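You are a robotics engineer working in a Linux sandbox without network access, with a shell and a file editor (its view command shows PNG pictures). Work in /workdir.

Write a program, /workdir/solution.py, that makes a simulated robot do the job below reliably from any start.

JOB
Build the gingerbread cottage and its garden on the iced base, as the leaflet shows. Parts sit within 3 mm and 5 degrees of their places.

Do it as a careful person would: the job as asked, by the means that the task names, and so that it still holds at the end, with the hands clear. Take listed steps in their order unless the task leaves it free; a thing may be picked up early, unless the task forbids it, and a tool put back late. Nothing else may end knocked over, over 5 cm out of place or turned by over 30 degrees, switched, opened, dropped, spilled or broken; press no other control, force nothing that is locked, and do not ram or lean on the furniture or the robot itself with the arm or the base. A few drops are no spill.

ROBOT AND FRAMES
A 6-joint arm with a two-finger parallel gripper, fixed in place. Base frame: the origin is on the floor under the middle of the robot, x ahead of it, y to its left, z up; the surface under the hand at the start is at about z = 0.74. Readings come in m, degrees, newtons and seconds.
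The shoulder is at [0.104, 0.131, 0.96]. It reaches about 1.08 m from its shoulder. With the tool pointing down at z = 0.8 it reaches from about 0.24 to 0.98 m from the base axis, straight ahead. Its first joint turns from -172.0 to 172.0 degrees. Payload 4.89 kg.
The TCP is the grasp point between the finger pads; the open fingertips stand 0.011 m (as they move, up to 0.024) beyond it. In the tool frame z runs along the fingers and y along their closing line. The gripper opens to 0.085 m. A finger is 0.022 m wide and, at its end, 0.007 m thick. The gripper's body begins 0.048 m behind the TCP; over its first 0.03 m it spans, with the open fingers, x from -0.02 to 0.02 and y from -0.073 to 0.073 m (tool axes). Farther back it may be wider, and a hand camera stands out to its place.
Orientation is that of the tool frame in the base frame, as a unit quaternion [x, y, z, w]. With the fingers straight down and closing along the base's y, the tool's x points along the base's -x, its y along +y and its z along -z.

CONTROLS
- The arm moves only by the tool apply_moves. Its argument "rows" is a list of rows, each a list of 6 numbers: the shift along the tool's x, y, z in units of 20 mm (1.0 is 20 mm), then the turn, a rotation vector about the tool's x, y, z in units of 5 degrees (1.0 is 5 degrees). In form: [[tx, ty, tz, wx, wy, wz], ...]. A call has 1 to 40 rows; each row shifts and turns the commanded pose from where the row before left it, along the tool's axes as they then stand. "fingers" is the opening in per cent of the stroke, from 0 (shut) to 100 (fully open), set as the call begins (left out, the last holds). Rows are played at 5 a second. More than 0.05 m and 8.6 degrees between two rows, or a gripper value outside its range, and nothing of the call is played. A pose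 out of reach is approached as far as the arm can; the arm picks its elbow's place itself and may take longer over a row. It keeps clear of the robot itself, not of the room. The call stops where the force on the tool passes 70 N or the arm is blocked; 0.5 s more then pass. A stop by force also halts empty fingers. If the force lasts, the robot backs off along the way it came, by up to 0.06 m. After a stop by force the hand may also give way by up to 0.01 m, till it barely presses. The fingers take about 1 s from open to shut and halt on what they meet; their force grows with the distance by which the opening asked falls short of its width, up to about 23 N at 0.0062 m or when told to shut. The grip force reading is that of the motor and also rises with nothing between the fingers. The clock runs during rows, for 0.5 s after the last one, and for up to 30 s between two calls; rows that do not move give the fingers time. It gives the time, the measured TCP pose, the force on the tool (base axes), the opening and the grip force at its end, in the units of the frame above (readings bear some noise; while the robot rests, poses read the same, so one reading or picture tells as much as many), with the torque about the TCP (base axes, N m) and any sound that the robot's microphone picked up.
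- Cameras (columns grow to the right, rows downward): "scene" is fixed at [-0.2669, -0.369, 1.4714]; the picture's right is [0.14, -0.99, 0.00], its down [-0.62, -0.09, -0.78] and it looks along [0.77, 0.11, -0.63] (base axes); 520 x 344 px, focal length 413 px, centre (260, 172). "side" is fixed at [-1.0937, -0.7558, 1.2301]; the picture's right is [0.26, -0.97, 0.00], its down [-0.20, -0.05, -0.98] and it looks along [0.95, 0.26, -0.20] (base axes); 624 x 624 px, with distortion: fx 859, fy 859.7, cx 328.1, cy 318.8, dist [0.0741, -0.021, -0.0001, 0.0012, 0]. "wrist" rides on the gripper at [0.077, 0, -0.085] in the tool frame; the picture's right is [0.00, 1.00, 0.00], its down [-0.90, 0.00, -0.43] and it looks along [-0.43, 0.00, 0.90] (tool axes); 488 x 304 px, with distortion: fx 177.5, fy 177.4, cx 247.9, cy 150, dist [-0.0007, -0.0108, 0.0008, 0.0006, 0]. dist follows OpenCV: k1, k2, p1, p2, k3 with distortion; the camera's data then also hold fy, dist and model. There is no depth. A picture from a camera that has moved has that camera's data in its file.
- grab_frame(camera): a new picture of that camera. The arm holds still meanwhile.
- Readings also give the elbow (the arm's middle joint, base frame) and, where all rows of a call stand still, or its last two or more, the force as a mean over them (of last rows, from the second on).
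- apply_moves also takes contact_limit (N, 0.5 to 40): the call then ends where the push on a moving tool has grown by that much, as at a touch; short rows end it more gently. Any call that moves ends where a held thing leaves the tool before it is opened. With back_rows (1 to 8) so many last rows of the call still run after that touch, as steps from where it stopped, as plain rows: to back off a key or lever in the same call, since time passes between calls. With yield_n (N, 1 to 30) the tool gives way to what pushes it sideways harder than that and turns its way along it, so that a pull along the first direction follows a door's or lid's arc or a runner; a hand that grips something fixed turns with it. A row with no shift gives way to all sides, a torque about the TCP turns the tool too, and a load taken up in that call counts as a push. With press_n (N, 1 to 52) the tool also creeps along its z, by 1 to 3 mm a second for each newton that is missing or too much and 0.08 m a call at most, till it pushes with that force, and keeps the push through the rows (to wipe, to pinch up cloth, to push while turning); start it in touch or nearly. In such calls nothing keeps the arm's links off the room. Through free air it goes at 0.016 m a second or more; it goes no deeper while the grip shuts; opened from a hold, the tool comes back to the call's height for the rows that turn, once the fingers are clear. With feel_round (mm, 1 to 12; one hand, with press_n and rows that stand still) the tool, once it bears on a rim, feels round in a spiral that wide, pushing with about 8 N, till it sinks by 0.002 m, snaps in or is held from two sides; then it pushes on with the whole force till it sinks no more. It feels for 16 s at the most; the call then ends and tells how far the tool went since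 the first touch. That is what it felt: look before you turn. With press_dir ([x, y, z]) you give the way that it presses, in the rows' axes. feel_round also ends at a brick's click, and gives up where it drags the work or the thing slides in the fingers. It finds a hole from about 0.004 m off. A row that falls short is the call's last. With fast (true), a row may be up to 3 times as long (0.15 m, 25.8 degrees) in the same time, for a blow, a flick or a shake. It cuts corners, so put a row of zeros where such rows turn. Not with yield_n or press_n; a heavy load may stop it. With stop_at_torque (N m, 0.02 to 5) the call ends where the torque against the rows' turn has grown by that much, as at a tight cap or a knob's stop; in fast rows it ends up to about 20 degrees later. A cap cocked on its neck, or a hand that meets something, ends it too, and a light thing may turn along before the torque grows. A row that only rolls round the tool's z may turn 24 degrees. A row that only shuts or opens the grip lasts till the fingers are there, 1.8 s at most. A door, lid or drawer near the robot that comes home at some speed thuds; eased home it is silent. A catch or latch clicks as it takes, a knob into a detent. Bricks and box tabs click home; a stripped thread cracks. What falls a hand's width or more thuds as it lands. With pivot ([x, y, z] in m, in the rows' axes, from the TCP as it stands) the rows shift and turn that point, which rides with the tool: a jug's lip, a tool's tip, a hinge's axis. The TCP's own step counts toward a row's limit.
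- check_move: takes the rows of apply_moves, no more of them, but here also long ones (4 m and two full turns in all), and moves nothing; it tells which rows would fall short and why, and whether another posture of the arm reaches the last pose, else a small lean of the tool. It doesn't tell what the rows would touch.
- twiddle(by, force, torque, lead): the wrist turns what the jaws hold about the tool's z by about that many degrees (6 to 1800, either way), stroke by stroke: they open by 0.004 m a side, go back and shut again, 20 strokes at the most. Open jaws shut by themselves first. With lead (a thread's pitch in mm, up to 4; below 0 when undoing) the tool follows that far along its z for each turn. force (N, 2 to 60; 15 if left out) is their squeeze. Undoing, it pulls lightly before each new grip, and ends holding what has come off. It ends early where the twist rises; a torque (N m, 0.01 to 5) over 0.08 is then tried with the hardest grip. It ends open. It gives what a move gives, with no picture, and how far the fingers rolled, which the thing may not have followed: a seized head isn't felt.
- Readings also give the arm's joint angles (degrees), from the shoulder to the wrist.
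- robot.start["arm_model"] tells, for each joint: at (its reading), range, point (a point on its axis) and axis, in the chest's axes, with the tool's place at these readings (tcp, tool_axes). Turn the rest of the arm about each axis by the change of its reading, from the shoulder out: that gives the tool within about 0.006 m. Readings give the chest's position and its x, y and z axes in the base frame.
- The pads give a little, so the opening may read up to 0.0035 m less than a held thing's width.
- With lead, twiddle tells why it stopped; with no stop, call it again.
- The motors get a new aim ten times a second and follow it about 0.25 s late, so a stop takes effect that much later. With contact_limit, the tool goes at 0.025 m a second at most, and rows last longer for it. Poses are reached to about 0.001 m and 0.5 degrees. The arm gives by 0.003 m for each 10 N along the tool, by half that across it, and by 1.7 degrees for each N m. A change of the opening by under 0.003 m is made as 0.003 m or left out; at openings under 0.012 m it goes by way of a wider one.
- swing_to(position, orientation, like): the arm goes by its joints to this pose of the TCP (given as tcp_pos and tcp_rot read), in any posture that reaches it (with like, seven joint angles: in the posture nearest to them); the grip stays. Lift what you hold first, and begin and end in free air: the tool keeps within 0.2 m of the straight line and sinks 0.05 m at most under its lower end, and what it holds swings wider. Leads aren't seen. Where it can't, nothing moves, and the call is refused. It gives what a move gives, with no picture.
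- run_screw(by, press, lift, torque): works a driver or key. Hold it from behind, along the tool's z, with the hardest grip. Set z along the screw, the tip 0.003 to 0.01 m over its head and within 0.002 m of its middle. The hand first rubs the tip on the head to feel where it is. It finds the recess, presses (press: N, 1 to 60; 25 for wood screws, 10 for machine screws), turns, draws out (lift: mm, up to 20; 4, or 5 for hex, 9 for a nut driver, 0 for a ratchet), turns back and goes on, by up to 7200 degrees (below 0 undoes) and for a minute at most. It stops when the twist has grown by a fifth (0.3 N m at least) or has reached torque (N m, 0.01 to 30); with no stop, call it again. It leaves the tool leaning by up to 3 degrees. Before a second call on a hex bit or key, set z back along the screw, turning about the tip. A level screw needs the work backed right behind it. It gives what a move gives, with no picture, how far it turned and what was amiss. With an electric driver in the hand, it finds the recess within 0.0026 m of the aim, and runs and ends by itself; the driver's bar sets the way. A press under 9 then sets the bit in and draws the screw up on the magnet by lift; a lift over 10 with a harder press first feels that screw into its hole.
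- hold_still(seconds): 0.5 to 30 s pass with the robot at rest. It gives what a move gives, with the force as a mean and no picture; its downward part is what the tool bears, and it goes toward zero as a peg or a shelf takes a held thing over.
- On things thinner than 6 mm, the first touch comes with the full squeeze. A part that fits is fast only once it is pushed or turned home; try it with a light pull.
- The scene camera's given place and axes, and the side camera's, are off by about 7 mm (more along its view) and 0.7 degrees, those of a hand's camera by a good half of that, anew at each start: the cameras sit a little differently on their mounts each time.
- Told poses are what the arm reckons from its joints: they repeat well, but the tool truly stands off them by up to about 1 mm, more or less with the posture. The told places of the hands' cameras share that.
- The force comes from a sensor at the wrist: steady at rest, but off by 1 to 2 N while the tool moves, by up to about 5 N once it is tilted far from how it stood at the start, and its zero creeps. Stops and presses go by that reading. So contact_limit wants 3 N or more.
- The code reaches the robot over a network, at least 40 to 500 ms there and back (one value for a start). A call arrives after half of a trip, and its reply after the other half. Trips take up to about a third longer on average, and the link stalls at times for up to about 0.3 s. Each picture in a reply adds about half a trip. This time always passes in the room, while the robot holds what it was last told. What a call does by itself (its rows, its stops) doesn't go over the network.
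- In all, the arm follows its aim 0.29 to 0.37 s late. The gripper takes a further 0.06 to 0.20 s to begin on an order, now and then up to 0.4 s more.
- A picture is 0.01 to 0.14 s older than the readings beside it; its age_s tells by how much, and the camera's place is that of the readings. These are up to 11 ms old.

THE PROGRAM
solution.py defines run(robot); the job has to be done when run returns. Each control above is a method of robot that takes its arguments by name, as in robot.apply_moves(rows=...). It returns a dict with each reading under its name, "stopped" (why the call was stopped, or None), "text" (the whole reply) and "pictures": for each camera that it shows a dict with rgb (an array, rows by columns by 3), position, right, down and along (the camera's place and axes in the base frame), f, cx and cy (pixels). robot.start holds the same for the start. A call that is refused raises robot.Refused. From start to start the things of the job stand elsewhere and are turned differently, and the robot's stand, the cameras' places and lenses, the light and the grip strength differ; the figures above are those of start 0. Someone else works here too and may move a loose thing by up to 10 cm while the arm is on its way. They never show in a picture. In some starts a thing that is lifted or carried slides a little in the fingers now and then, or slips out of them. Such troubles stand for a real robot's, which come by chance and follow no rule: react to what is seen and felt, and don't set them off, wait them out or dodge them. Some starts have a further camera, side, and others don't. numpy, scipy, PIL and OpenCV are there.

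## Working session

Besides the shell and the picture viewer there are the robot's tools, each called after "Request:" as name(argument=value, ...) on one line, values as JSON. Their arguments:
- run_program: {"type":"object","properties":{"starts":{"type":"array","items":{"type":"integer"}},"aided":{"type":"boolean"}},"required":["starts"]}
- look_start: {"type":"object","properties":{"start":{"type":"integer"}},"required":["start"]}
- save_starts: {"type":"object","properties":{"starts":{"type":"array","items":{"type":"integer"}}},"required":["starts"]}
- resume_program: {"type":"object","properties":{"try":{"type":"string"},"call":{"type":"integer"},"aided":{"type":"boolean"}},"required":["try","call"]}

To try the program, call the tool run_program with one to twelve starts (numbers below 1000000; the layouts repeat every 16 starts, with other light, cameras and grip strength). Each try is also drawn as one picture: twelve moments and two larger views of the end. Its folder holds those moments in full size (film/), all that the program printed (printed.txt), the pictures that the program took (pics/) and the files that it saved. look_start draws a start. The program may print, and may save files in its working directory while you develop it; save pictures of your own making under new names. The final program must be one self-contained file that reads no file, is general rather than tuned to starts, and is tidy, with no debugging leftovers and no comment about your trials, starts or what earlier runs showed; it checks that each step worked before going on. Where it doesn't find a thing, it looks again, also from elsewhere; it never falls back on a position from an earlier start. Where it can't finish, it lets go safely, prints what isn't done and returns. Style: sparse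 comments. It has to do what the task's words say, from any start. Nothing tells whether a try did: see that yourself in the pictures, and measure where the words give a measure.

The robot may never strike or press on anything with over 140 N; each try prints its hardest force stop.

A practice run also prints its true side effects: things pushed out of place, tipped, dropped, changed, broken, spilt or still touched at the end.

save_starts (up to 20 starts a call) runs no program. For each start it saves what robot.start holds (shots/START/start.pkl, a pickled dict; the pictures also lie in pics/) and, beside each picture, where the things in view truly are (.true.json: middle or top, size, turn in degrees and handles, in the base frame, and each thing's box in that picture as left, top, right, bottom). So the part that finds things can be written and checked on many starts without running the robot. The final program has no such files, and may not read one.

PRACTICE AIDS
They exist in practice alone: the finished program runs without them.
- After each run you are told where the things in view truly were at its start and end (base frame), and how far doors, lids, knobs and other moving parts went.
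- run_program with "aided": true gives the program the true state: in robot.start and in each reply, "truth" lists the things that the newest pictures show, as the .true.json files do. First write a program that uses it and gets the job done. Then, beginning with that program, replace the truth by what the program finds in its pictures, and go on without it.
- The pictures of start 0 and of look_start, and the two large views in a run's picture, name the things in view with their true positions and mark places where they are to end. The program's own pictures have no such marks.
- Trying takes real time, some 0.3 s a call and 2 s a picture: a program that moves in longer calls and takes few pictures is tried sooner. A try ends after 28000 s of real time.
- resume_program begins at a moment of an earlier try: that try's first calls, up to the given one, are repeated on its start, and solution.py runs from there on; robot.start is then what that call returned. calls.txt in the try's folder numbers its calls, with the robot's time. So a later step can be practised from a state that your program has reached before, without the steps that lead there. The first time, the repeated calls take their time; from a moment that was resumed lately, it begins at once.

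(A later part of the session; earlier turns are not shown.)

```bash
cd /workdir && cat src/20_vision.py
```

```text
# ---------------------------------------------------------------- the hand

def fingertip(opening):
    """How far the fingertips stand beyond the TCP."""
    return np.sqrt(57.5 ** 2 - (opening / 2 - 5.7) ** 2) - 33.0


def finger_hulls(opening):
    """Corner points of the fingers' convex pieces, in the tool frame."""
    tip, inner = fingertip(opening), opening / 2
    pieces = [[(11, inner, tip), (11, inner + 8, tip), (11, inner, tip - 38), (11, inner + 16, tip - 30)],
              [(14, inner + 1, tip - 38), (14, inner + 16, tip - 28), (14, inner + 33, tip - 48),
               (14, inner + 1, tip - 50)],
              [(20, inner + 3, tip - 48), (20, inner + 32, tip - 48), (20, 72, -70), (20, 7, -75)]]
    hulls = [np.array([(sx * x, side * y, z) for x, y, z in piece for sx in (-1, 1)])
             for piece in pieces for side in (-1, 1)]
    return hulls + [np.array(list(itertools.product((-20, 20), (-30, 30), (-48, -75))))]


# ---------------------------------------------------------------- pictures

RANDOM = np.random.default_rng(0)
DISC = cv2.getStructuringElement(cv2.MORPH_ELLIPSE, (5, 5))


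class View:
    """A picture with its camera; mount corrects the camera's told pose and tint its colours."""

    def __init__(self, picture, mount=np.eye(4), tool=None, opening=None, tint=1.0):
        axes = Rotation.from_matrix(np.column_stack([picture[k] for k in ('right', 'down', 'along')]))
        self.told = frame(np.array(picture['position']) * 1000, axes.as_rotvec(degrees=True))
        self.pose, self.tool = self.told @ mount, tool
        self.focal = np.array([picture['f'], picture.get('fy', picture['f'])])
        self.centre = np.array([picture['cx'], picture['cy']]) - 0.5
        self.dist = np.array(picture.get('dist', np.zeros(5)), float)
        self.take((picture['rgb'] * tint).astype(np.float32))
        self.free = np.zeros(self.rgb.shape[:2], np.uint8)
        self.free[3:-3, 3:-3] = 1
        if tool is not None:
            for hull in finger_hulls(opening):
                pixels = np.round(self.project(carry(tool, hull))).astype(np.int32)
                cv2.fillConvexPoly(self.free, cv2.convexHull(pixels), 0)
            self.free = cv2.erode(self.free, np.ones((5, 5), np.uint8))

    def take(self, rgb):
        self.rgb, soft = rgb, cv2.GaussianBlur(rgb, (0, 0), 0.5)
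        self.level = cv2.GaussianBlur(rgb.mean(2), (0, 0), 2.5) + 25
        self.slopes = [cv2.Scharr(soft, cv2.CV_32F, *way) / 32 for way in ((1, 0), (0, 1))]

    def unpiped(self):
        """This view without its thin white lines."""
        view = copy.copy(self)
        view.take(cv2.morphologyEx(self.rgb, cv2.MORPH_OPEN, DISC))
        return view

    @property
    def eye(self):
        return self.pose[:3, 3]

    def project(self, points, pose=None):
        local = carry(inv(self.pose if pose is None else pose), points)
        depth = np.maximum(local[..., 2], 1.0)
        x, y = local[..., 0] / depth, local[..., 1] / depth
        k1, k2, p1, p2, k3 = self.dist
        r2 = np.minimum(x * x + y * y, 3.6)
        radial = 1 + r2 * (k1 + r2 * (k2 + r2 * k3))
        bent = np.stack([x * radial + 2 * p1 * x * y + p2 * (r2 + 2 * x * x),
                         y * radial + p1 * (r2 + 2 * y * y) + 2 * p2 * x * y], -1)
        return np.clip(bent * self.focal + self.centre, -5000, 5000)

    def ray(self, pixel):
        matrix = np.array([[self.focal[0], 0, self.centre[0]], [0, self.focal[1], self.centre[1]], [0, 0, 1]])
        x, y = cv2.undistortPoints(np.array([[pixel]], float), matrix, self.dist)[0, 0]
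        return unit(self.pose[:3, :3] @ (x, y, 1))

    def at_height(self, pixel, height):
        ray = self.ray(pixel)
        return self.eye + ray * (height - self.eye[2]) / min(ray[2], -0.05)

    @staticmethod
    def sample(image, pixels, how=cv2.INTER_LINEAR):
        grid = pixels.reshape(-1, pixels.shape[-2], 2).astype(np.float32)
        return cv2.remap(image, grid, None, how).reshape(pixels.shape[:-1] + image.shape[2:])

    def shows(self, pixels):
        return self.sample(self.free, pixels, cv2.INTER_NEAREST) > 0

    def colours(self, points):
        """Colours at these points, and where they are in plain view."""
        pixels = self.project(points)
        return self.sample(self.rgb, pixels), self.shows(pixels)

    def contrast(self, pixels, normals, signed=False, how=cv2.INTER_LINEAR):
        """Colour change across an edge; signed, it counts only a rise of brightness."""
        change = sum(self.sample(self.slopes[k], pixels, how) * normals[..., k, None] for k in (0, 1))
        return np.maximum(change[..., 1], 0) if signed else np.sqrt((change ** 2).mean(-1))

    def visible_edges(self, shape, pose, others):
        rims = shape.edges(carry(inv(pose), self.eye))
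        points = carry(pose, rims[:, :3])
        if not len(points):
            return rims
        keep = self.shows(self.project(points))
        for other, where in others:
            back = inv(where)
            keep &= ~other.hides(carry(back, points), carry(back, self.eye))
        return rims[keep]

    def outline(self, points, tangents):
        """Pixels of edge points and the normals there, to the left of the tangents."""
        pixels = self.project(points)
        way = unit(self.project(points + 0.1 * tangents) - pixels)
        return pixels, way[..., ::-1] * (1, -1)

    def match(self, shape, pose, others, reach):
        """Model points, with the nearest clear edge in the picture for each."""
        rims = self.visible_edges(shape, pose, others)
        if not len(rims):
            return np.zeros((0, 3)), np.zeros((0, 2)), np.zeros((0, 2)), np.zeros(0)
        pixels, normals = self.outline(carry(pose, rims[:, :3]), rims[:, 3:] @ pose[:3, :3].T)
        offsets = span(reach + 0.25, 0.25)
        profile = self.contrast(pixels[:, None] + offsets[:, None] * normals[:, None], normals[:, None],
                                getattr(shape, 'bright_left', False), cv2.INTER_CUBIC)
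        left, middle, right = profile[:, :-2], profile[:, 1:-1], profile[:, 2:]
        peaks = middle * (middle > left) * (middle >= right)
        best = (peaks * np.exp(-(offsets[1:-1] / reach) ** 2)).argmax(1)
        left, middle, right, peak = (a[np.arange(len(best)), best] for a in (left, middle, right, peaks))
        offset = offsets[1 + best] + 0.125 * (right - left) / np.maximum(2 * middle - left - right, 1e-3) * (peak > 0)
        strength = peak / self.sample(self.level, pixels)
        return rims[:, :3], pixels + offset[:, None] * normals, normals, np.clip((strength - 0.015) / 0.06, 0, 1)


def search(views, shape, poses, others=()):
    """The one of these poses whose edges lie best on the pictures' edges."""
    poses = np.array(poses)
    middle = poses[len(poses) // 2]
    score = np.zeros(len(poses))
    for view in views:
        rims = view.visible_edges(shape, middle, others)
        rims = rims[::max(1, len(rims) // 200)]
        for first in range(0, len(poses) if len(rims) else 0, 2000):
            turns = poses[first:first + 2000, :3, :3].transpose(0, 2, 1)
            points = rims[:, :3] @ turns + poses[first:first + 2000, None, :3, 3]
            pixels, normals = view.outline(points, rims[:, 3:] @ turns)
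            strength = view.contrast(pixels, normals, getattr(shape, 'bright_left', False))
            strength = strength / (view.sample(view.level, pixels) + 1) * view.shows(pixels)
            score[first:first + 2000] += (strength / (strength + 0.06)).sum(1)
    return poses[score.argmax()]


def around(pose, **spans):
    """Poses near this one; x, y, z shift along its axes and rx, ry, rz turn about them."""
    steps = [span(*spans[key]) if key in spans else [0.0] for key in ('x', 'y', 'z', 'rx', 'ry', 'rz')]
    steps = np.array(list(itertools.product(*steps)))
    moves = np.tile(np.eye(4), (len(steps), 1, 1))
    moves[:, :3, 3] = steps[:, :3]
    moves[:, :3, :3] = Rotation.from_rotvec(steps[:, 3:], degrees=True).as_matrix()
    return pose @ moves


def jitter(count, shift, turn):
    moves = np.tile(np.eye(4), (count, 1, 1))
    moves[:, :3, 3] = RANDOM.normal(0, shift, (count, 3))
    moves[:, :3, :3] = Rotation.from_rotvec(RANDOM.normal(0, turn, (count, 3)), degrees=True).as_matrix()
    return moves


def refine(views, shape, pose, doubt, others=(), reaches=(3, 2, 1.5, 1.5), pivot=None):
    """Fits the pose to the edges. Gives the pose and the share of edges that it explains."""
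    doubt, pivot = np.array(doubt, float), pose if pivot is None else pivot
    free = doubt > 0
    values = np.zeros(free.sum())

    def moved(values):
        step = np.zeros(6)
        step[free] = values
        return pivot @ frame(step[:3], step[3:]) @ inv(pivot) @ pose

    for reach in reaches:
        matches = [view.match(shape, moved(values), others, reach) for view in views]
        weight = np.concatenate([m[3] for m in matches])
        if weight.sum() < 8:
            return pose, 0.0

        def misses(values):
            now = moved(values)
            return np.concatenate([((view.project(carry(now, points)) - found) * normals).sum(1)
                                   for view, (points, found, normals, _) in zip(views, matches)])

        for _ in range(4):
            miss = misses(values)
            slope = np.column_stack([(misses(values + step) - miss) / 0.01 for step in 0.01 * np.eye(len(values))])
            trust = weight / (1 + (miss / (0.25 * reach)) ** 2) ** 2
            normal = slope.T @ (slope * trust[:, None]) + np.diag(doubt[free] ** -2)
            values = values - np.linalg.solve(normal, slope.T @ (trust * miss) + values * doubt[free] ** -2)
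    return moved(values), float(np.mean((weight > 0.2) & (abs(misses(values)) < 0.8)))


def spot_base(view, height, centre, reach, grain):
    """Matches the base's pattern in the picture as seen from above. Gives a score and the board's pose."""
    grid = np.stack(np.meshgrid(span(reach, grain), span(reach, grain)), -1) + centre
    colours, seen = view.colours(np.dstack([grid, np.full(grid.shape[:2], height + ICING)]))
    if seen.sum() < 100:
        return -1.0, None
    white = np.log(colours.min(2) + 20)
    white[~seen] = np.median(white[seen])
    pattern = np.full((341, 341), -0.5, np.float32)
    cv2.rectangle(pattern, (170 - 105, 170 - 75), (170 + 105, 170 + 75), 0.0, 40)
    cv2.rectangle(pattern, (170 - 105, 170 - 75), (170 + 105, 170 + 75), 0.0, -1)
    cv2.fillPoly(pattern, [np.round(cut + 170).astype(np.int32) for cut in CUTS], -1.2)
    pattern = cv2.GaussianBlur(pattern, (0, 0), grain / 2)
    used = np.zeros_like(pattern)
    used[170 - 110:170 + 111, 170 - 140:170 + 141] = 1
    steps = span(180, grain)
    local = np.stack(np.meshgrid(steps, steps), -1)
    best = (-1.0, None)
    for yaw in range(0, 360, 3):
        pixels = local @ yawed((0, 0, 0), yaw)[:2, :2] + 170
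        scores = cv2.matchTemplate(white, View.sample(pattern, pixels), cv2.TM_CCOEFF_NORMED,
                                   mask=View.sample(used, pixels, cv2.INTER_NEAREST))
        scores[~(abs(scores) <= 1)] = -1
        row, column = np.unravel_index(scores.argmax(), scores.shape)
        if scores[row, column] > best[0]:
            place = grid[row + len(steps) // 2, column + len(steps) // 2]
            best = (float(scores[row, column]), yawed((*place, height), yaw))
    return best


def is_red(rgb):
    red, green, blue = np.moveaxis(rgb + 4, -1, 0)
    return (red > 1.9 * green) & (blue > 0.72 * green) & (red > 60)


def is_orange(rgb):
    red, green, blue = np.moveaxis(rgb + 4, -1, 0)
    return (blue < 0.3 * red) & (green > 0.36 * red) & (green < 0.8 * red) & (red > 0.55 * np.percentile(red, 70))


def is_brown(rgb):
    red, green, blue = np.moveaxis(rgb + 4, -1, 0)
    return (green > 0.36 * red) & (green < 0.7 * red) & (blue < 0.8 * green) & (blue < 0.5 * red)


def is_green(rgb):
    red, green, blue = np.moveaxis(rgb + 4, -1, 0)
    return (green > 1.25 * red) & (green > 1.4 * blue)


def patch(view, test, known):
    """A picture that is 1 where the colour shows, -1 where it doesn't, and 0 on the fingers and known parts."""
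    covered = 1 - view.free
    for shape, pose in known:
        rims = shape.edges(carry(inv(pose), view.eye))
        if len(rims):
            pixels = np.round(view.project(carry(pose, rims[:, :3]))).astype(np.int32)
            cv2.fillConvexPoly(covered, cv2.convexHull(pixels), 1)
    covered = cv2.dilate(covered, DISC)
    mask = cv2.morphologyEx(cv2.medianBlur(test(view.rgb).astype(np.uint8), 3), cv2.MORPH_CLOSE, DISC) * (1 - covered)
    cv2.drawContours(mask, cv2.findContours(mask, cv2.RETR_EXTERNAL, cv2.CHAIN_APPROX_NONE)[0], -1, 1, -1)
    return (2 * mask.astype(np.float32) - 1) * (1 - covered)


def climb(rate, poses, sizes, counts):
    """A narrowing random search from the best of these poses. Gives those that are left, the best first."""
    scores = rate(poses)
    for size, count in zip(np.geomspace(*sizes, 20), np.geomspace(*counts, 20).astype(int)):
        poses = poses[np.argsort(-scores)[:count], None]
        trials = np.concatenate([poses, poses @ jitter(60, 0.5 * size, size)], 1)
        rates = rate(trials)
        poses, scores = trials[np.arange(count), rates.argmax(1)], rates.max(1)
    return poses[np.argsort(-scores)]


def best_covers(views, patches, shape, point):
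    """Poses near the point in which a biscuit covers the most of its colour and has the same outline."""
    face = shape.face(np.sqrt(np.prod((shape.high - shape.low)[::2])) / 10) - shape.middle
    rims = shape.rims[shape.rims[:, 1] == shape.half]
    rims = rims[::len(rims) // 50] - (*shape.middle, 0, 0, 0)
    soft = [cv2.GaussianBlur(mask, (0, 0), 2) for mask in patches]
    apart = [sum(cv2.distanceTransform(np.uint8(mask == side), cv2.DIST_L2, 5) for side in (-1, 1)) for mask in patches]

    def cover(poses):
        points = face @ poses[..., :3, :3].swapaxes(-1, -2) + poses[..., None, :3, 3]
        return sum((abs((unit(view.eye - poses[..., :3, 3]) * poses[..., :3, 1]).sum(-1)) + 0.2)
                   * view.sample(mask, view.project(points)).mean(-1) for view, mask in zip(views, soft))

    def outline(poses):
        score = 4 * cover(poses)
        for view, distances in zip(views, apart):
            sight = (view.eye - poses[..., None, :3, 3]) @ poses[..., :3, :3] - rims[:, :3]
            points = np.broadcast_to(rims[:, :3], sight.shape).copy()
            points[..., 1] *= np.sign(sight[..., 1] * (sight[..., 2] * rims[:, 3] - sight[..., 0] * rims[:, 5]))
            pixels = view.project(points @ poses[..., :3, :3].swapaxes(-1, -2) + poses[..., None, :3, 3])
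            score = score - np.minimum(view.sample(distances, pixels), 5).mean(-1)
        return score

    rests = np.array([yawed(point, yaw) @ frame(turn=(lean, 0, 0)) for yaw in range(0, 360, 10) for lean in (0, 45, 90)])
    poses = climb(cover, np.vstack([rests @ jitter(len(rests), 10, 10) for _ in range(30)]), (10, 3), (80, 20))
    poses = np.vstack([poses, poses @ frame(turn=(0, 180, 0))])
    return climb(outline, poses, (5, 0.5), (40, 4))[:3] @ frame(-shape.middle)


def striped(views, poses, lanes=(-4.5, 0, 4.5)):
    """The share of the candy stick's length that shows its red stripes on white in each pose."""
    along = (np.arange(64) - 31.5) * STRIPE_PITCH / 8
    wave = np.exp(2j * np.pi * np.arange(8) / 8) / 8
    middle, axis = poses[..., None, :3, 3], poses[..., None, :3, 1]
    score = 0
    for view, lane in itertools.product(views, lanes):
        colours, seen = view.colours(middle + along[:, None] * axis + lane * unit(np.cross(axis, middle - view.eye)))
        red, blue = (np.log((colours[..., k] + 20) / (colours[..., 1] + 20)).reshape(*poses.shape[:-2], 8, 8) for k in (0, 2))
        white = (blue > -0.22) & (red > 0) & seen.reshape(red.shape)
        beats = red @ wave * white.all(-1) * (red.min(-1) < 0.12)
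        in_step = (beats * np.exp(-1j * np.angle(beats.sum(-1, keepdims=True)))).real
        score = score + np.tanh(in_step / 0.02).mean(-1)
    return score / len(views) / len(lanes)


def stripiest(views, points):
    """The pose near these points that looks most like the candy stick, and how much so."""
    poses = np.tile(np.eye(4), (len(points), 1, 1))
    poses[:, :3, 3] = points
    poses[:, :3, :3] = Rotation.from_euler('xz', RANDOM.normal(0, (15, 360), (len(points), 2)), degrees=True).as_matrix()
    rough = climb(lambda poses: striped(views, poses, [0]), poses, (8, 1), (100, 2))[0]
    best = climb(lambda poses: striped(views, poses), around(rough, x=(4, 2), y=(30, 2), z=(6, 2)), (2, 0.3), (20, 1))
    return levelled(best[0]), striped(views, best)[0]


def whitest(views, poses):
    """The one of these poses of the lollipop whose stick is most white beside its surroundings."""
    along = np.arange(-62, -18, 2.0)[:, None]
    score = np.zeros(len(poses))
    for view in views:
        middle = poses[:, None, :3, 3] + along * poses[:, None, :3, 2]
        aside = 5.5 * unit(np.cross(poses[:, None, :3, 2], middle - view.eye))
        (on, seen), (left, _), (right, _) = (view.colours(middle + k * aside) for k in (0, -1, 1))
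        lead = np.log((on.min(2) + 20) / (np.maximum(left.min(2), right.min(2)) + 20))
        score += (np.clip(lead, -0.1, 0.2) * seen).sum(1)
    return poses[score.argmax()]


def blobs(view, test, height, radius):
    """Pixels of round patches of a colour that may be this large, at this height or somewhat above it."""
    mask = cv2.morphologyEx(test(view.rgb).astype(np.uint8), cv2.MORPH_CLOSE, np.ones((3, 3), np.uint8))
    found = []
    for contour in cv2.findContours(mask, cv2.RETR_EXTERNAL, cv2.CHAIN_APPROX_NONE)[0]:
        pixel, sides, _ = cv2.minAreaRect(contour)
        across = 2 * radius * view.focal[0] / carry(inv(view.pose), view.at_height(pixel, height))[2]
        if 0.45 * across < min(sides) + 1 < 2.2 * across and max(sides) < 3 * across:
            found.append(pixel)
    return found


def middles(mask):
    """Pixels in the middle of the larger pieces of a patch."""
    _, _, stats, centres = cv2.connectedComponentsWithStats(cv2.erode(np.uint8(mask > 0), np.ones((2, 2), np.uint8)))
    return list(centres[1:][stats[1:, cv2.CC_STAT_AREA] > 50])


def crossings(views, marks, tolerance):
    """Points where lines of sight nearly meet, through a marked pixel in each view."""
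    found = []
    for pixels in itertools.product(*marks):
        across = [np.eye(3) - np.outer(ray, ray) for ray in (view.ray(pixel) for view, pixel in zip(views, pixels))]
        point = np.linalg.lstsq(sum(across), sum(matrix @ view.eye for matrix, view in zip(across, views)), rcond=None)[0]
        if all(np.linalg.norm(matrix @ (point - view.eye)) < tolerance for matrix, view in zip(across, views)):
            found.append(point)
    return found


def calibrate(views, boards, start):
    """The camera's mount and the board's pose that explain all views; boards holds each view's own fit."""
    matches = [view.match(BASE_TOP, board, (), 2) for view, board in zip(views, boards)]

    def unpack(values):
        return frame(values[:3], values[3:6]), start @ yawed(values[6:9], values[9])

    def misses(values):
        mount, board = unpack(values)
        return np.concatenate([((view.project(carry(board, points), view.told @ mount) - found) * normals).sum(1)
                               * weight for view, (points, found, normals, weight) in zip(views, matches)])

    rough = least_squares(misses, np.zeros(10), loss='soft_l1', f_scale=0.5)
    fine = least_squares(misses, rough.x, loss='cauchy', f_scale=0.3)
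    return (*unpack(fine.x), float(np.median(abs(fine.fun))))
```

```bash
cd /workdir && grep -n "straighten" -A40 src/50_parts.py | sed -n 1,75p | tail -n 45; echo ------; grep -n -i "lollipop" runs/038_start17/printed.txt | head -30
```

```text
603-        arm.move(raised(arm.aim, 35))
604-
605-    def work(self):
606-        if self.bench.load is not self and self.in_hole():
607:            self.straighten()
608-        else:
609-            super().work()
610-
611-
612-# ---------------------------------------------------------------- the job
613-
614-def kit(bench):
615-    """The parts in the leaflet's order."""
616-    def wall(name, rack, x):
617-        return Biscuit(bench, name, WALL, rack, yawed((x, HOUSE[1], SLOT_FLOOR), 90), 66, 10, (x - 17, HOUSE[1]))
618-
619-    def gable(name, rack, y, stop):
620-        return Biscuit(bench, name, GABLE, rack, frame((HOUSE[0], y, ICING)), 102, 56, (HOUSE[0], stop))
621-
622-    def roof(name, yaw, hint):
623-        return Roof(bench, name, ROOF, yawed((*HOUSE, ICING + 118), yaw) @ frame(turn=(0, 45, 0)) @ frame((39.8, 0, 0)), hint)
624-
625-    return [wall('right wall', RACKS[1], HOUSE[0] + 42), wall('left wall', RACKS[0], HOUSE[0] - 42),
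626-            gable('window gable', RACKS[3], HOUSE[1] + 40, 82), gable('door gable', RACKS[2], HOUSE[1] - 40, -74),
627-            roof('left roof', 180, (240, -90, 0)), roof('right roof', 0, (240, 10, 0)),
628-            Stick(bench, 'candy stick', STICK, frame((*HOUSE, ICING + 124.5)), (355, -40, 20)),
629-            Biscuit(bench, 'notched tree', NOTCHED_TREE, frame((225, 105, 0)), frame((*TREE, SLOT_FLOOR)),
630-                    72, 10, (88, -5)),
631-            Biscuit(bench, 'pointed tree', POINTED_TREE, frame((325, 105, 0)), yawed((*TREE, SLOT_FLOOR), 90),
632-                    107.5, 82, (100, 18)),
633-            Lollipop(bench, 'lollipop', LOLLIPOP, frame((*HOLE, SLOT_FLOOR + 66)), (-200, 0, 0))]
634-
635-
636-def take_stock(bench):
637-    """Finds the parts that lie about, so that the hand keeps clear of them."""
638-    for part in bench.parts:
639-        if part.pose is None:
640-            try:
641-                part.hunt()
642-            except Trouble as trouble:
643-                print(f'{part.name}: {trouble}')
644-                bench.back_off()
645-
646-
647-def build(bench):
------
13:== hunt lollipop t=57 cpu 13 call 31
16:  fit#10 LOLLIPOP v[40, 41] 0.72 by [-0.0, -0.0, -0.0] [-1.5, 0.6, -0.0] at [-42.6, 138.8, 14.9] [-3.1, 74.5, 3.3]
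173:== confirm lollipop t=576 cpu 30 call 287
174:== confirm lollipop t=576 cpu 30 call 287
176:  fit#59 LOLLIPOP v[82, 83] 0.72 by [0.0, 0.0, 0.1] [-1.4, -0.5, 0.0] at [-42.6, 138.7, 15.4] [-1.7, 67.5, 1.5]
177:== fetch lollipop t=585 cpu 31 call 291
182:== put lollipop t=602 cpu 32 call 298
191:lollipop: it did not go into its hole
193:== put lollipop t=657 cpu 32 call 325
195:lollipop: its tip did not touch the icing
197:== put lollipop t=664 cpu 32 call 328
199:lollipop: its tip did not touch the icing
201:== put lollipop t=670 cpu 32 call 331
203:lollipop: its tip did not touch the icing
205:== put lollipop t=676 cpu 32 call 334
207:lollipop: its tip did not touch the icing
209:== put lollipop t=682 cpu 32 call 337
211:lollipop: its tip did not touch the icing
213:== put lollipop t=688 cpu 32 call 340
215:lollipop: its tip did not touch the icing
217:== put lollipop t=694 cpu 32 call 343
219:lollipop: its tip did not touch the icing
221:== put lollipop t=700 cpu 32 call 346
223:lollipop: its tip did not touch the icing
225:== put lollipop t=706 cpu 32 call 349
227:lollipop: its tip did not touch the icing
229:== put lollipop t=712 cpu 32 call 352
231:lollipop: its tip did not touch the icing
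233:== put lollipop t=718 cpu 32 call 355
235:lollipop: its tip did not touch the icing
```

```bash
cd /workdir && ls runs | tail -20; cat tmp/key.sh; cat tmp/fits.py; cat tmp/calls.py
```

```text
036_start7
037_start10
037_start11
037_start2
037_start3
037_start5
037_start6
037_start8
037_start9
038_start11
038_start12
038_start13
038_start14
038_start15
038_start16
038_start17
038_start20
039_start12
039_start3
039_start6
#!/bin/bash
# key.sh RUN : troubles only
for d in /workdir/runs/$1*; do echo "## $(basename $d)"; grep -E '^[a-zA-Z]|!!|grip Pinch|rest at|Error' $d/printed.txt | grep -v '^TRUE' | cut -c1-130 | uniq -c | sed 's/^ *1 //; s/^ *//' | head -${2:-14}; done
import sys; sys.path.insert(0,'/workdir')
from core import *
import pickle, glob
run=glob.glob("/workdir/runs/"+sys.argv[1].zfill(3).replace(":","_start")+("*" if ":" not in sys.argv[1] else ""))[0]
L=pickle.load(open(run+'/log.pkl','rb'))
ims=[];S=float(__import__('os').environ.get('S',2))
for a in sys.argv[2:]:
    if a[0]=='v': items=[(int(a[1:]),None,a)]
    else:
        f=L['fits'][int(a)]; items=[(n,p,'#%s v%d %s %.2f'%(a,n,f[1],f[4])) for n,p in zip(f[0],f[5])]
    for n,p,t in items:
        v=View(*L['views'][n]); im=v.rgb[:,:,::-1].clip(0,255).astype('u1')
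        im=cv2.resize(im,None,fx=S,fy=S,interpolation=cv2.INTER_CUBIC)
        cs=cv2.findContours(cv2.resize(v.free,None,fx=S,fy=S),cv2.RETR_LIST,cv2.CHAIN_APPROX_NONE)[0]; cv2.drawContours(im,cs,-1,(160,80,0),1)
        if p is not None:
            for q in (p+0.5)*S-0.5: cv2.circle(im,tuple(np.round(q*16).astype(int)),10,(0,255,0),-1,cv2.LINE_AA,4)
        W=int(320*S);H=int(260*S)
        c=(p.mean(0)*S if p is not None and len(p) else np.array([244,130])*S)
        x0=int(np.clip(c[0]-W/2,0,im.shape[1]-W));y0=int(np.clip(c[1]-H/2,0,im.shape[0]-H))
        im=im[y0:y0+H,x0:x0+W].copy(); cv2.putText(im,t,(5,18),0,0.55,(0,255,255),1,cv2.LINE_AA); ims.append(im)
cols=min(3,len(ims))
while len(ims)%cols: ims.append(ims[0]*0)
cv2.imwrite('/workdir/tmp/a.png',np.vstack([np.hstack(ims[i:i+cols]) for i in range(0,len(ims),cols)]))
import sys,pickle,glob,numpy as np
sys.path.insert(0,'/workdir')
from core import *
run=glob.glob(f'/workdir/runs/{sys.argv[1]}')[0]
L=pickle.load(open(run+'/log.pkl','rb'))
b=(L['fits'] or pickle.load(open('/workdir/runs/020_start7/log.pkl','rb'))['fits'])[-1][6]
t0,t1=float(sys.argv[2]),float(sys.argv[3])
for c in L['calls']:
    if t0<=c['clock']<=t1:
        T=inv(b)@frame(np.array(c['tcp_pos'])*1000,Rotation.from_quat(c['tcp_rot']).as_rotvec(degrees=True))
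        print('%.1f'%c['clock'],np.round(T[:3,3],1),'F',c['wrist_force'],'T',c['torque'],'w %.1f'%(c['gripper_width']*1000),'g',c['gripper_force'],(c['stopped'] or '')[:110])
```

```bash
cd /workdir && sed -n 170,200p runs/038_start17/printed.txt | cut -c1-200; python3 tmp/calls.py 038_start17 584 665 | cut -c1-170; sed -n 585,604p src/50_parts.py
```

```text
  feel left 2.19 [-0.1 -1.  -2.2] stop [0.3 0.2 0.4] w 6.9 g 4.3
== confirm pointed tree t=574 cpu 30 call 285
  fit#57 POINTED_TREE v[81] 0.79 by [-0.5, -0.2, -0.6] [0.2, 0.1, -0.4] at [78.6, -33.9, 7.0] [0.7, -0.4, -90.3]
== confirm lollipop t=576 cpu 30 call 287
== confirm lollipop t=576 cpu 30 call 287
  fit#58 BALL v[82, 83] 1.00 by [-0.3, 0.0, -0.3] [0.0, 0.0, 0.0] at [-42.7, 138.7, 15.4] [0.0, 0.0, 134.7]
  fit#59 LOLLIPOP v[82, 83] 0.72 by [0.0, 0.0, 0.1] [-1.4, -0.5, 0.0] at [-42.6, 138.7, 15.4] [-1.7, 67.5, 1.5]
== fetch lollipop t=585 cpu 31 call 291
  grip Grip w 28.5 [-12.3, 1.4, 9.9] [6.0, 135.7, -3.9] tilt 24
  fit#60 BALL v[84] 0.94 by [0.2, 0.4, 0.1] [0.0, 0.0, -0.0] at [-42.5, 139.1, 15.3] [-1.7, 67.5, 1.5]
  feel left 0.00 [ 0.1 -0.3  1. ]  [2.2 0.2 2.1] w 42.8 g 0.0
  grasped w 27.6 g 11.0 held [-2.0, 0.3, 15.1] [-6.2, -135.6, 3.9]
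== put lollipop t=602 cpu 32 call 298
  feel left 7.66 [-4.7  0.3 -6.1] stop [4.2 0.4 4.5] w 27.6 g 11.6
  T v85 true-est [5.2 3.  0.8] tilt 14
  fit#61 BASE_TOP v[85] 0.87 by [0.3, 0.1, -0.3] [0.0, 0.0, 0.0] at [0.3, 0.1, -0.3] [0.0, 0.0, 0.0]
  feel left 12.78 [-8.2  0.4 -9.8] stop [4.2 0.2 4. ] w 27.6 g 11.1
  feel left 12.57 [-8.4  0.5 -9.3] stop [3.7 0.1 3.7] w 27.6 g 11.1
  feel left 11.97 [-7.9  1.2 -8.9] stop [3.4 0.2 3.5] w 27.6 g 10.9
  feel left 11.78 [-7.9  0.7 -8.7] stop [3.5 0.  4.1] w 27.6 g 10.4
  feel left 11.67 [-7.8  1.1 -8.6] stop [ 4.2 -0.3  4.6] w 27.6 g 11.0
lollipop: it did not go into its hole
  feel left 0.00 [ 0.1 -0.4 -0.1]  [3.8 0.3 3.1] w 27.6 g 10.8
== put lollipop t=657 cpu 32 call 325
  feel left 0.00 [-0.2 -0.8  0. ]  [3.9 0.1 3.6] w 27.6 g 10.8
lollipop: its tip did not touch the icing
  feel left 0.00 [-0.8 -0.8 -0.4]  [ 3.4 -0.1  3.3] w 27.6 g 10.5
== put lollipop t=664 cpu 32 call 328
  feel left 0.00 [-0.6 -1.1 -0.3]  [3.6 0.  3.6] w 27.6 g 10.9
lollipop: its tip did not touch the icing
  feel left 0.00 [-0.4 -0.8 -1.4]  [3.7 0.2 3.1] w 27.6 g 11.3
585.2 [-29.7 126.   87.6] F [0.4, 0.6, 0.5] T [-0.08, 0.06, 0.0] w 22.0 g 0.1 
588.3 [-29.9 126.   87.6] F [0.2, 0.5, 0.6] T [-0.06, 0.03, 0.0] w 42.8 g 0.1 
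593.7 [-22.1 144.7  67. ] F [2.3, 0.3, 2.3] T [-0.14, 0.37, 0.13] w 42.8 g 0.1 
595.2 [-24.5 143.9  61.5] F [2.4, -0.1, 2.7] T [-0.1, 0.37, 0.15] w 42.8 g 0.1 
597.4 [-38.6 140.4  29.7] F [2.2, 0.2, 2.1] T [-0.11, 0.33, 0.13] w 42.8 g 0.0 
599.6 [-38.4 140.5  30. ] F [2.3, -0.1, 2.5] T [-0.09, 0.34, 0.14] w 27.6 g 11.0 
601.5 [-38.7 140.7  60.1] F [2.6, 0.0, 1.8] T [-0.09, 0.36, 0.14] w 27.6 g 11.3 
607.1 [190.6  21.4  80.1] F [2.7, 0.2, 2.1] T [-0.1, 0.4, 0.15] w 27.6 g 11.2 
614.8 [120.5  61.8 114.4] F [3.6, 0.3, 3.1] T [-0.2, 0.6, 0.21] w 27.6 g 11.4 
617.4 [120.8  62.1  93.1] F [4.2, 0.4, 4.5] T [-0.21, 0.58, 0.25] w 27.6 g 11.6 stopped in row 10: the force on the tool changed by as much as was asked; the commanded po
619.1 [120.8  61.8 101.3] F [3.8, 0.2, 2.9] T [-0.18, 0.6, 0.23] w 27.6 g 11.1 
621.3 [ 94.5  51.4 100.5] F [3.7, 0.2, 3.7] T [-0.24, 0.63, 0.26] w 27.6 g 11.0 
623.1 [ 94.   52.2 100.3] F [3.7, 0.3, 3.8] T [-0.27, 0.61, 0.25] w 27.6 g 10.7 
624.8 [94.  52.7 93.2] F [4.2, 0.2, 4.0] T [-0.25, 0.63, 0.27] w 27.6 g 11.1 stopped in row 5: the force on the tool changed by as much as was asked; the commanded pose n
626.1 [ 93.7  52.7 101. ] F [3.7, -0.3, 2.8] T [-0.13, 0.56, 0.28] w 27.6 g 10.7 
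628.0 [ 97.   52.1 100.8] F [3.5, 0.2, 3.5] T [-0.23, 0.59, 0.25] w 27.6 g 11.1 
629.8 [ 96.4  51.5 100.8] F [3.3, 0.0, 3.5] T [-0.2, 0.56, 0.25] w 27.6 g 10.9 
631.6 [ 97.1  51.8 100.5] F [3.7, 0.2, 3.4] T [-0.21, 0.6, 0.27] w 27.6 g 10.7 
633.3 [96.5 52.7 93. ] F [3.7, 0.1, 3.7] T [-0.24, 0.62, 0.27] w 27.6 g 11.1 stopped in row 5: the force on the tool changed by as much as was asked; the commanded pose n
634.6 [ 96.4  52.5 100.9] F [3.6, 0.5, 3.0] T [-0.22, 0.57, 0.22] w 27.6 g 11.1 
636.4 [ 90.9  51.8 100.3] F [3.6, 0.5, 3.7] T [-0.27, 0.61, 0.24] w 27.6 g 11.2 
638.1 [90.6 51.9 92.4] F [3.4, 0.2, 3.5] T [-0.23, 0.57, 0.24] w 27.6 g 10.9 stopped in row 5: the force on the tool changed by as much as was asked; the commanded pose n
639.5 [ 90.6  52.  100.6] F [3.7, 0.2, 3.2] T [-0.21, 0.59, 0.24] w 27.6 g 11.3 
641.3 [ 93.1  55.  100.9] F [3.7, 0.0, 3.6] T [-0.21, 0.61, 0.28] w 27.6 g 11.2 
643.1 [ 93.2  55.1 100.6] F [3.4, 0.0, 3.7] T [-0.23, 0.59, 0.27] w 27.6 g 11.1 
644.9 [ 93.1  55.  100.2] F [3.4, 0.3, 3.5] T [-0.25, 0.57, 0.24] w 27.6 g 11.8 
646.7 [ 93.5  55.3 101.1] F [3.7, 0.1, 4.0] T [-0.25, 0.63, 0.27] w 27.6 g 10.8 
648.4 [93.4 55.4 92.2] F [3.5, 0.0, 4.1] T [-0.25, 0.59, 0.25] w 27.6 g 10.4 stopped in row 5: the force on the tool changed by as much as was asked; the commanded pose n
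649.8 [ 93.5  55.6 100.4] F [3.6, 0.1, 2.9] T [-0.18, 0.57, 0.25] w 27.6 g 11.0 
651.6 [ 93.7  48.9 100.7] F [3.6, -0.1, 3.5] T [-0.19, 0.59, 0.28] w 27.6 g 11.6 
653.4 [ 93.7  48.8 100.7] F [3.4, 0.0, 3.4] T [-0.21, 0.57, 0.25] w 27.6 g 11.1 
655.1 [93.4 49.  92.1] F [4.2, -0.3, 4.6] T [-0.21, 0.63, 0.3] w 27.6 g 11.0 stopped in row 5: the force on the tool changed by as much as was asked; the commanded pose n
657.1 [ 93.9  49.3 117.1] F [3.8, 0.3, 3.1] T [-0.22, 0.58, 0.24] w 27.6 g 10.8 
658.8 [118.7  64.1 114.9] F [3.7, 0.3, 3.6] T [-0.24, 0.63, 0.26] w 27.6 g 11.0 
661.6 [119.3  64.6  86.8] F [3.9, 0.1, 3.6] T [-0.23, 0.63, 0.29] w 27.6 g 10.8 
663.6 [119.1  64.7 112.5] F [3.4, -0.1, 3.3] T [-0.17, 0.57, 0.25] w 27.6 g 10.5 
664.8 [119.   64.4 115.6] F [3.8, -0.1, 3.3] T [-0.18, 0.61, 0.26] w 27.6 g 10.6 
        """The square hole has play. Eased over from one corner into the far one, the stick stays there upright."""
        bench, arm = self.bench, self.arm
        lean = (inv(bench.board @ self.place) @ self.pose)[:3, 3] * (1, 1, 0)
        corner = np.sign(lean)
        goal = -0.6 * corner if abs(lean[:2]).min() > 7.5 else 9.5 * corner
        way = unit(goal - lean)

        def behind(board, ball, back, turn):
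            point = ball - (23 + back) * way + (fingertip(16) - 8) * UP
            return board @ self.place @ hand_down(point, np.degrees(np.arctan2(way[1], way[0])) + turn)

        arm.fingers(16)
        turn = 180 * bench.travel([raised(behind(bench.board, lean, 6, turn), 30) for turn in (0, 180)])
        board = bench.board_in(bench.look())
        if arm.feel(behind(board, lean, 6, turn), 3):
            raise Trouble('the fingers met something')
        arm.move(behind(board, goal, 0, turn), step=1.2)
        arm.move(behind(board, goal, 8, turn), step=1.2)
        arm.move(raised(arm.aim, 35))
```

```bash
cd /workdir && S=2.5 python3 tmp/fits.py 038:17 60 v85 v86
```

```text
Traceback (most recent call last):
  File "/workdir/tmp/fits.py", line 12, in <module>
    v=View(*L['views'][n]); im=v.rgb[:,:,::-1].clip(0,255).astype('u1')
            ~~~~~~~~~~^^^
IndexError: list index out of range
```

View /workdir/tmp/a.png

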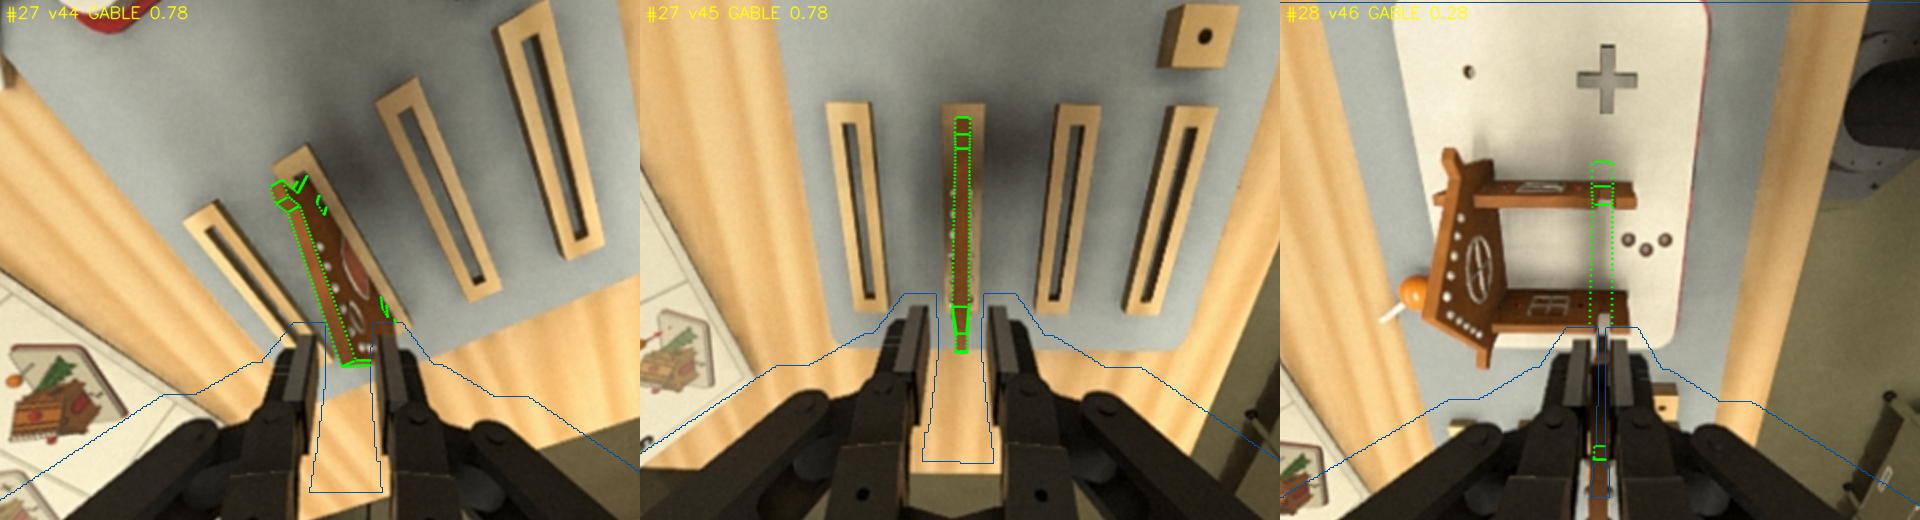

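```bash
cd /workdir && S=3 python3 tmp/fits.py 038:17 60 v85; ls runs/038_start17 runs/038_start17/film
```

```text
runs/038_start17:
calls.txt
film
film.png
log.pkl
pics
printed.txt
solution.py

runs/038_start17/film:
00_0s.png
01_32s.png
02_79s.png
03_102s.png
04_134s.png
05_193s.png
06_246s.png
07_344s.png
08_429s.png
09_532s.png
10_736s.png
11_800s.png
```

View /workdir/tmp/a.png

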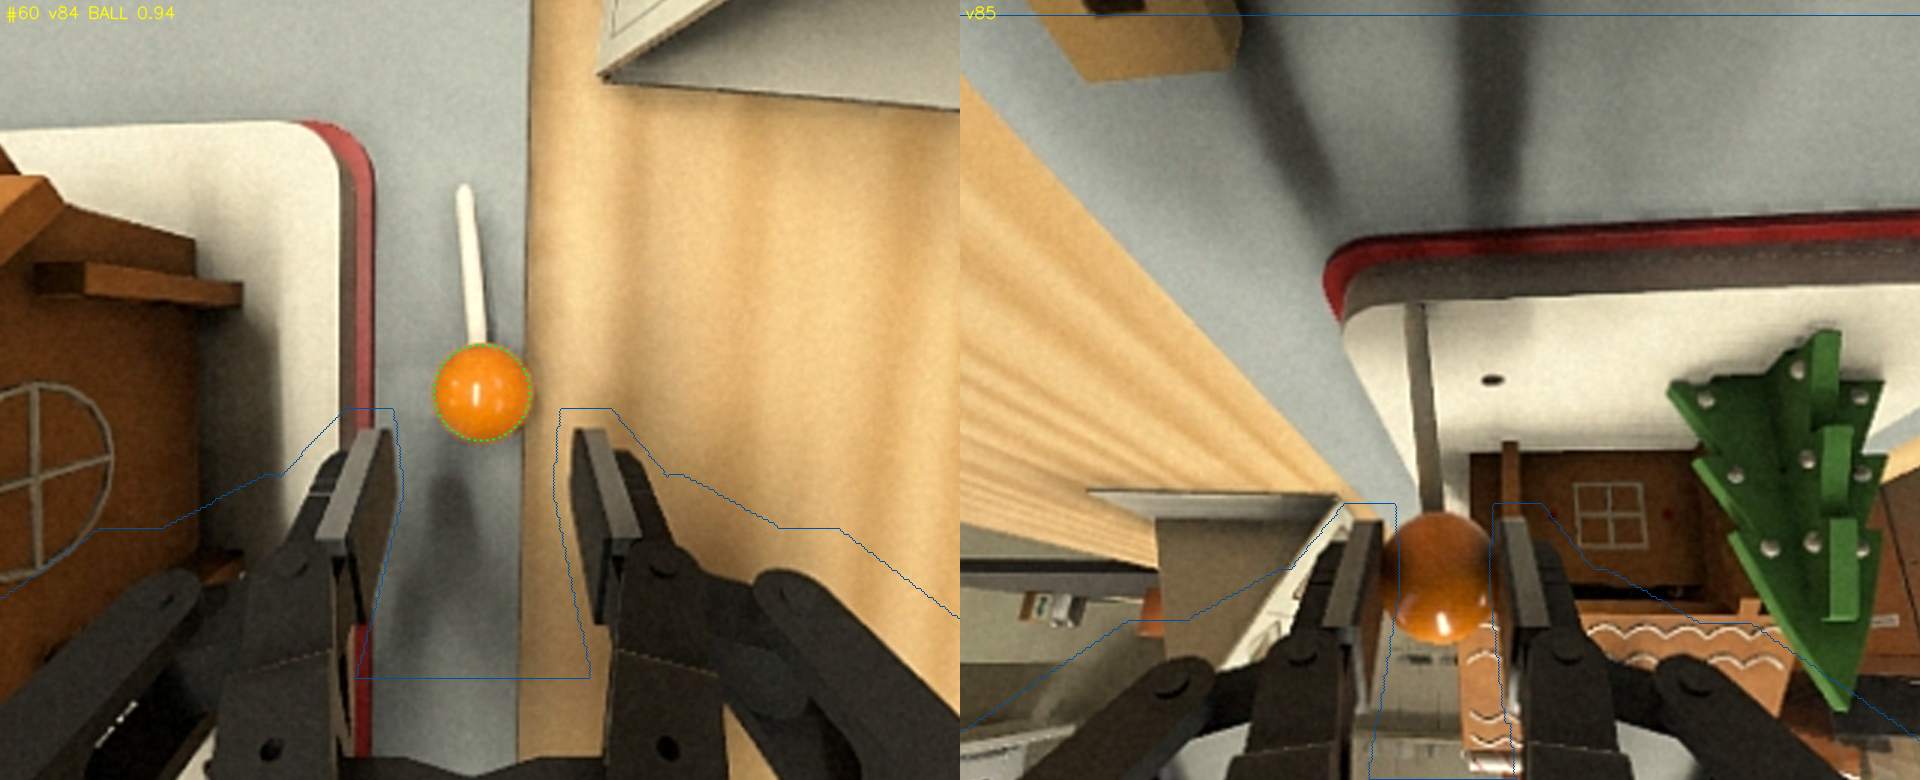

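```bash
cd /workdir && grep -n -B14 -A3 "had turned" runs/038_start13/printed.txt | cut -c1-170; echo; grep -n -B42 -A3 "had turned" runs/038_start20/printed.txt | cut -c1-170
```

```text
126-== confirm notched tree t=387 cpu 26 call 194
127-  fit#44 NOTCHED_TREE v[52] 0.65 by [0.6, -0.1, -0.1] [0.3, 0.0, -0.2] at [225.6, 104.9, -0.1] [0.3, 0.0, -0.2]
128-== fetch notched tree t=392 cpu 27 call 196
129-  grip Clasp w 7 [0.0, 0.0, 72.0] [-180.0, 0.0, 0.0] tilt 0
130-  fit#45 NOTCHED_TREE v[52, 53] 0.67 by [-0.0, -0.2, -0.1] [-0.3, 0.0, -0.2] at [225.6, 104.7, -0.3] [0.0, 0.0, -0.4]
131-  feel left 0.00 [ 0.3 -0.2 -0. ]  [-0.5  0.3  0.3] w 23.1 g 0.0
132-  grasped w 6.8 g 2.8 held [-0.1, -0.1, 72.0] [-179.7, 0.2, 0.3]
133-== put notched tree t=410 cpu 27 call 208
134-  feel left 1.02 [ 0.6  0.1 -1. ] stop [-0.1  0.3  0.8] w 6.8 g 2.3
135-  touch-down: held [-0.1, 0.0, 71.6] [180.0, -0.0, -0.0]
136-  T v54 true-est [-0.8 -0.2  0.5] tilt 0
137-  fit#46 NOTCHED_TREE v[54] 0.36 by [-0.0, -0.5, 0.0] [0.3, 0.0, -0.2] at [88.3, -5.5, 34.4] [0.3, 0.1, -0.3]
138-  rest at [210.0, 0.0, 0.0] [-0.0, -0.0, -90.0]
139-  feel left 31.05 [ -0.2  -0.3 -31.1] stop [-0.2  0.   0.1] w 6.8 g 2.4
140:notched tree: it had turned in the fingers
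141-  feel left 0.00 [ 0.4 -0.1 -0.3]  [-0.2  0.2 -0.5] w 22.1 g 0.0
142-  feel left 0.00 [-0.2  0.2  0.1]  [-0.4  0.2 -0.4] w 22.1 g 0.0
143-== confirm left roof t=436 cpu 27 call 218

17-  fit#11 WALL v[22] 0.82 by [-0.6, -0.2, -0.4] [-0.2, 0.0, -0.2] at [-300.6, -30.2, -0.4] [0.5, 0.0, -0.2]
18-== fetch right wall t=79 cpu 14 call 41
19-  grip Pinch w 13.8 [52.5, -20.8, 68.4] [-113.4, 113.4, 25.1] tilt 25
20-  fit#12 WALL v[22, 23] 0.82 by [0.6, -0.3, 0.2] [-0.1, -0.0, -0.1] at [-300.0, -30.5, -0.2] [0.3, -0.0, -0.3]
21-  feel left 0.00 [ 0.7 -0.3  0.2]  [-0.5  0.5  0.8] w 18.1 g 0.0
22-  grasped w 13.6 g 12.1 held [13.5, 52.9, 68.8] [113.3, -113.8, -24.7]
23-== rear_up right wall t=105 cpu 14 call 55
24-  T v24 true-est [1.6 0.1 1.1] tilt 1
25-  fit#13 WALL v[24] 0.61 by [1.1, -0.6, 0.2] [0.1, -0.3, 0.4] at [-295.7, -33.0, 31.4] [-2.5, -1.1, 1.5]
26-  fit#14 WALL v[24] 0.71 by [-0.4, 2.2, -0.6] [0.7, -0.3, -1.5] at [-297.3, -30.3, 30.5] [-1.9, -1.1, -0.3]
27-  fit#15 WALL v[24] 0.40 by [-0.5, -0.8, 0.3] [0.5, 0.1, 1.3] at [-297.4, -33.2, 31.5] [-2.2, -0.7, 2.5]
28-  T v25 true-est [ 0.5 -1.2  0.2] tilt 1
29-  fit#16 WALL v[25] 0.56 by [0.7, -0.8, 0.0] [-0.0, 0.1, 1.0] at [-296.7, -35.5, 61.7] [-1.9, -1.0, -2.6]
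30-  fit#17 WALL v[25] 0.62 by [0.1, 0.3, -0.1] [-0.1, -0.1, -0.5] at [-297.3, -34.4, 61.6] [-2.0, -1.1, -4.1]
31-  fit#18 WALL v[25] 0.60 by [-0.8, 1.5, -0.6] [-0.6, -0.5, -2.0] at [-298.1, -33.2, 61.0] [-2.5, -1.6, -5.6]
32-  T v26 true-est [-0.3  2.4 -0.9] tilt 1
33-  fit#19 WALL v[26] 0.73 by [-0.7, 0.1, -0.3] [0.5, 0.6, -0.1] at [-296.9, -30.4, 91.9] [1.7, 0.3, 1.0]
34-  fit#20 WALL v[26] 0.77 by [-0.2, 0.5, -0.7] [-0.2, 0.3, -0.8] at [-296.4, -30.0, 91.5] [1.0, -0.0, 0.2]
35-  fit#21 WALL v[26] 0.67 by [0.7, 0.7, -0.9] [-0.5, -0.0, -1.4] at [-295.5, -29.8, 91.3] [0.6, -0.3, -0.4]
36-== put right wall t=117 cpu 22 call 61
37-== stand_up right wall t=117 cpu 22 call 61
38-  rest at [-180.0, 0.0, 0.0] [0.0, 0.0, 60.0]
39-  T v27 true-est [-1.  -1.3 -0.5] tilt 2
40-  fit#22 WALL v[27] 0.71 by [0.1, 0.4, -0.1] [0.1, -0.1, -0.2] at [-180.9, 0.3, 24.3] [0.3, 0.1, 59.8]
41-  fit#23 WALL v[27] 0.81 by [0.2, 0.9, -0.6] [-0.8, -0.4, -0.7] at [-181.3, 0.6, 23.8] [-0.3, -0.6, 59.3]
42-  fit#24 WALL v[27] 0.46 by [-0.2, 0.3, 0.0] [0.3, 0.1, -0.0] at [-180.9, -0.0, 24.4] [0.5, 0.3, 60.0]
43-  feel left 4.57 [-1.7 -0.1 -4.2] stop [-0.2 -0.5 -0.1] w 13.6 g 11.8
44-== confirm right wall t=138 cpu 24 call 68
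45-  fit#25 WALL v[28] 0.88 by [0.4, -0.3, -4.9] [-2.3, 0.3, 0.3] at [-180.7, -1.3, -0.6] [0.5, 0.4, 60.4]
46-  fit#26 WALL v[28, 29] 0.72 by [0.7, -1.0, -2.7] [-0.3, 0.1, 0.4] at [-179.7, -1.5, 1.6] [-0.8, -0.5, 60.5]
47-== fetch right wall t=145 cpu 24 call 72
48-  grip Clasp w 7 [0.0, 0.0, 66.0] [-180.0, 0.0, 0.0] tilt 1
49-  fit#27 WALL v[28, 29, 30] 0.71 by [0.0, -0.0, -0.1] [0.7, 0.1, -0.1] at [-179.7, -1.5, 1.5] [-0.1, -0.0, 60.4]
50-  feel left 0.00 [ 0.8  0.2 -0.1]  [-0.3 -0.3  0. ] w 23.9 g 0.1
51-  grasped w 6.9 g 38.0 held [-0.8, -0.4, 66.0] [-179.8, -0.0, 0.0]
52-== put right wall t=164 cpu 25 call 80
53-  feel left 10.27 [ -0.1  -0.7 -10.3] stop [-0.9  0.3  0.8] w 6.9 g 37.7
54-  touch-down: held [-0.7, 0.0, 74.8] [180.0, -0.0, -0.0]
55-  T v31 true-est [-0.3  1.1  1.1] tilt 0
56-  fit#28 WALL v[31] 0.38 by [-0.0, 0.0, -0.0] [0.1, -0.0, 0.1] at [-4.4, 5.2, 33.8] [0.1, -0.1, -89.9]
57-  rest at [-180.0, 0.0, 0.0] [-0.0, -0.0, -90.0]
58-  feel left 34.59 [ -0.2   0.2 -34.6] stop [-0.2 -0.3  0.8] w 6.9 g 37.9
59:right wall: it had turned in the fingers
60-  feel left 0.00 [-0.   0.2  0.4]  [ 0.1  0.1 -0.5] w 22.0 g 0.1
61-  feel left 0.00 [0.2 0.2 0.3]  [-0.3 -0.3 -0.6] w 22.0 g 0.1
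62-== hunt right wall t=192 cpu 25 call 90
```

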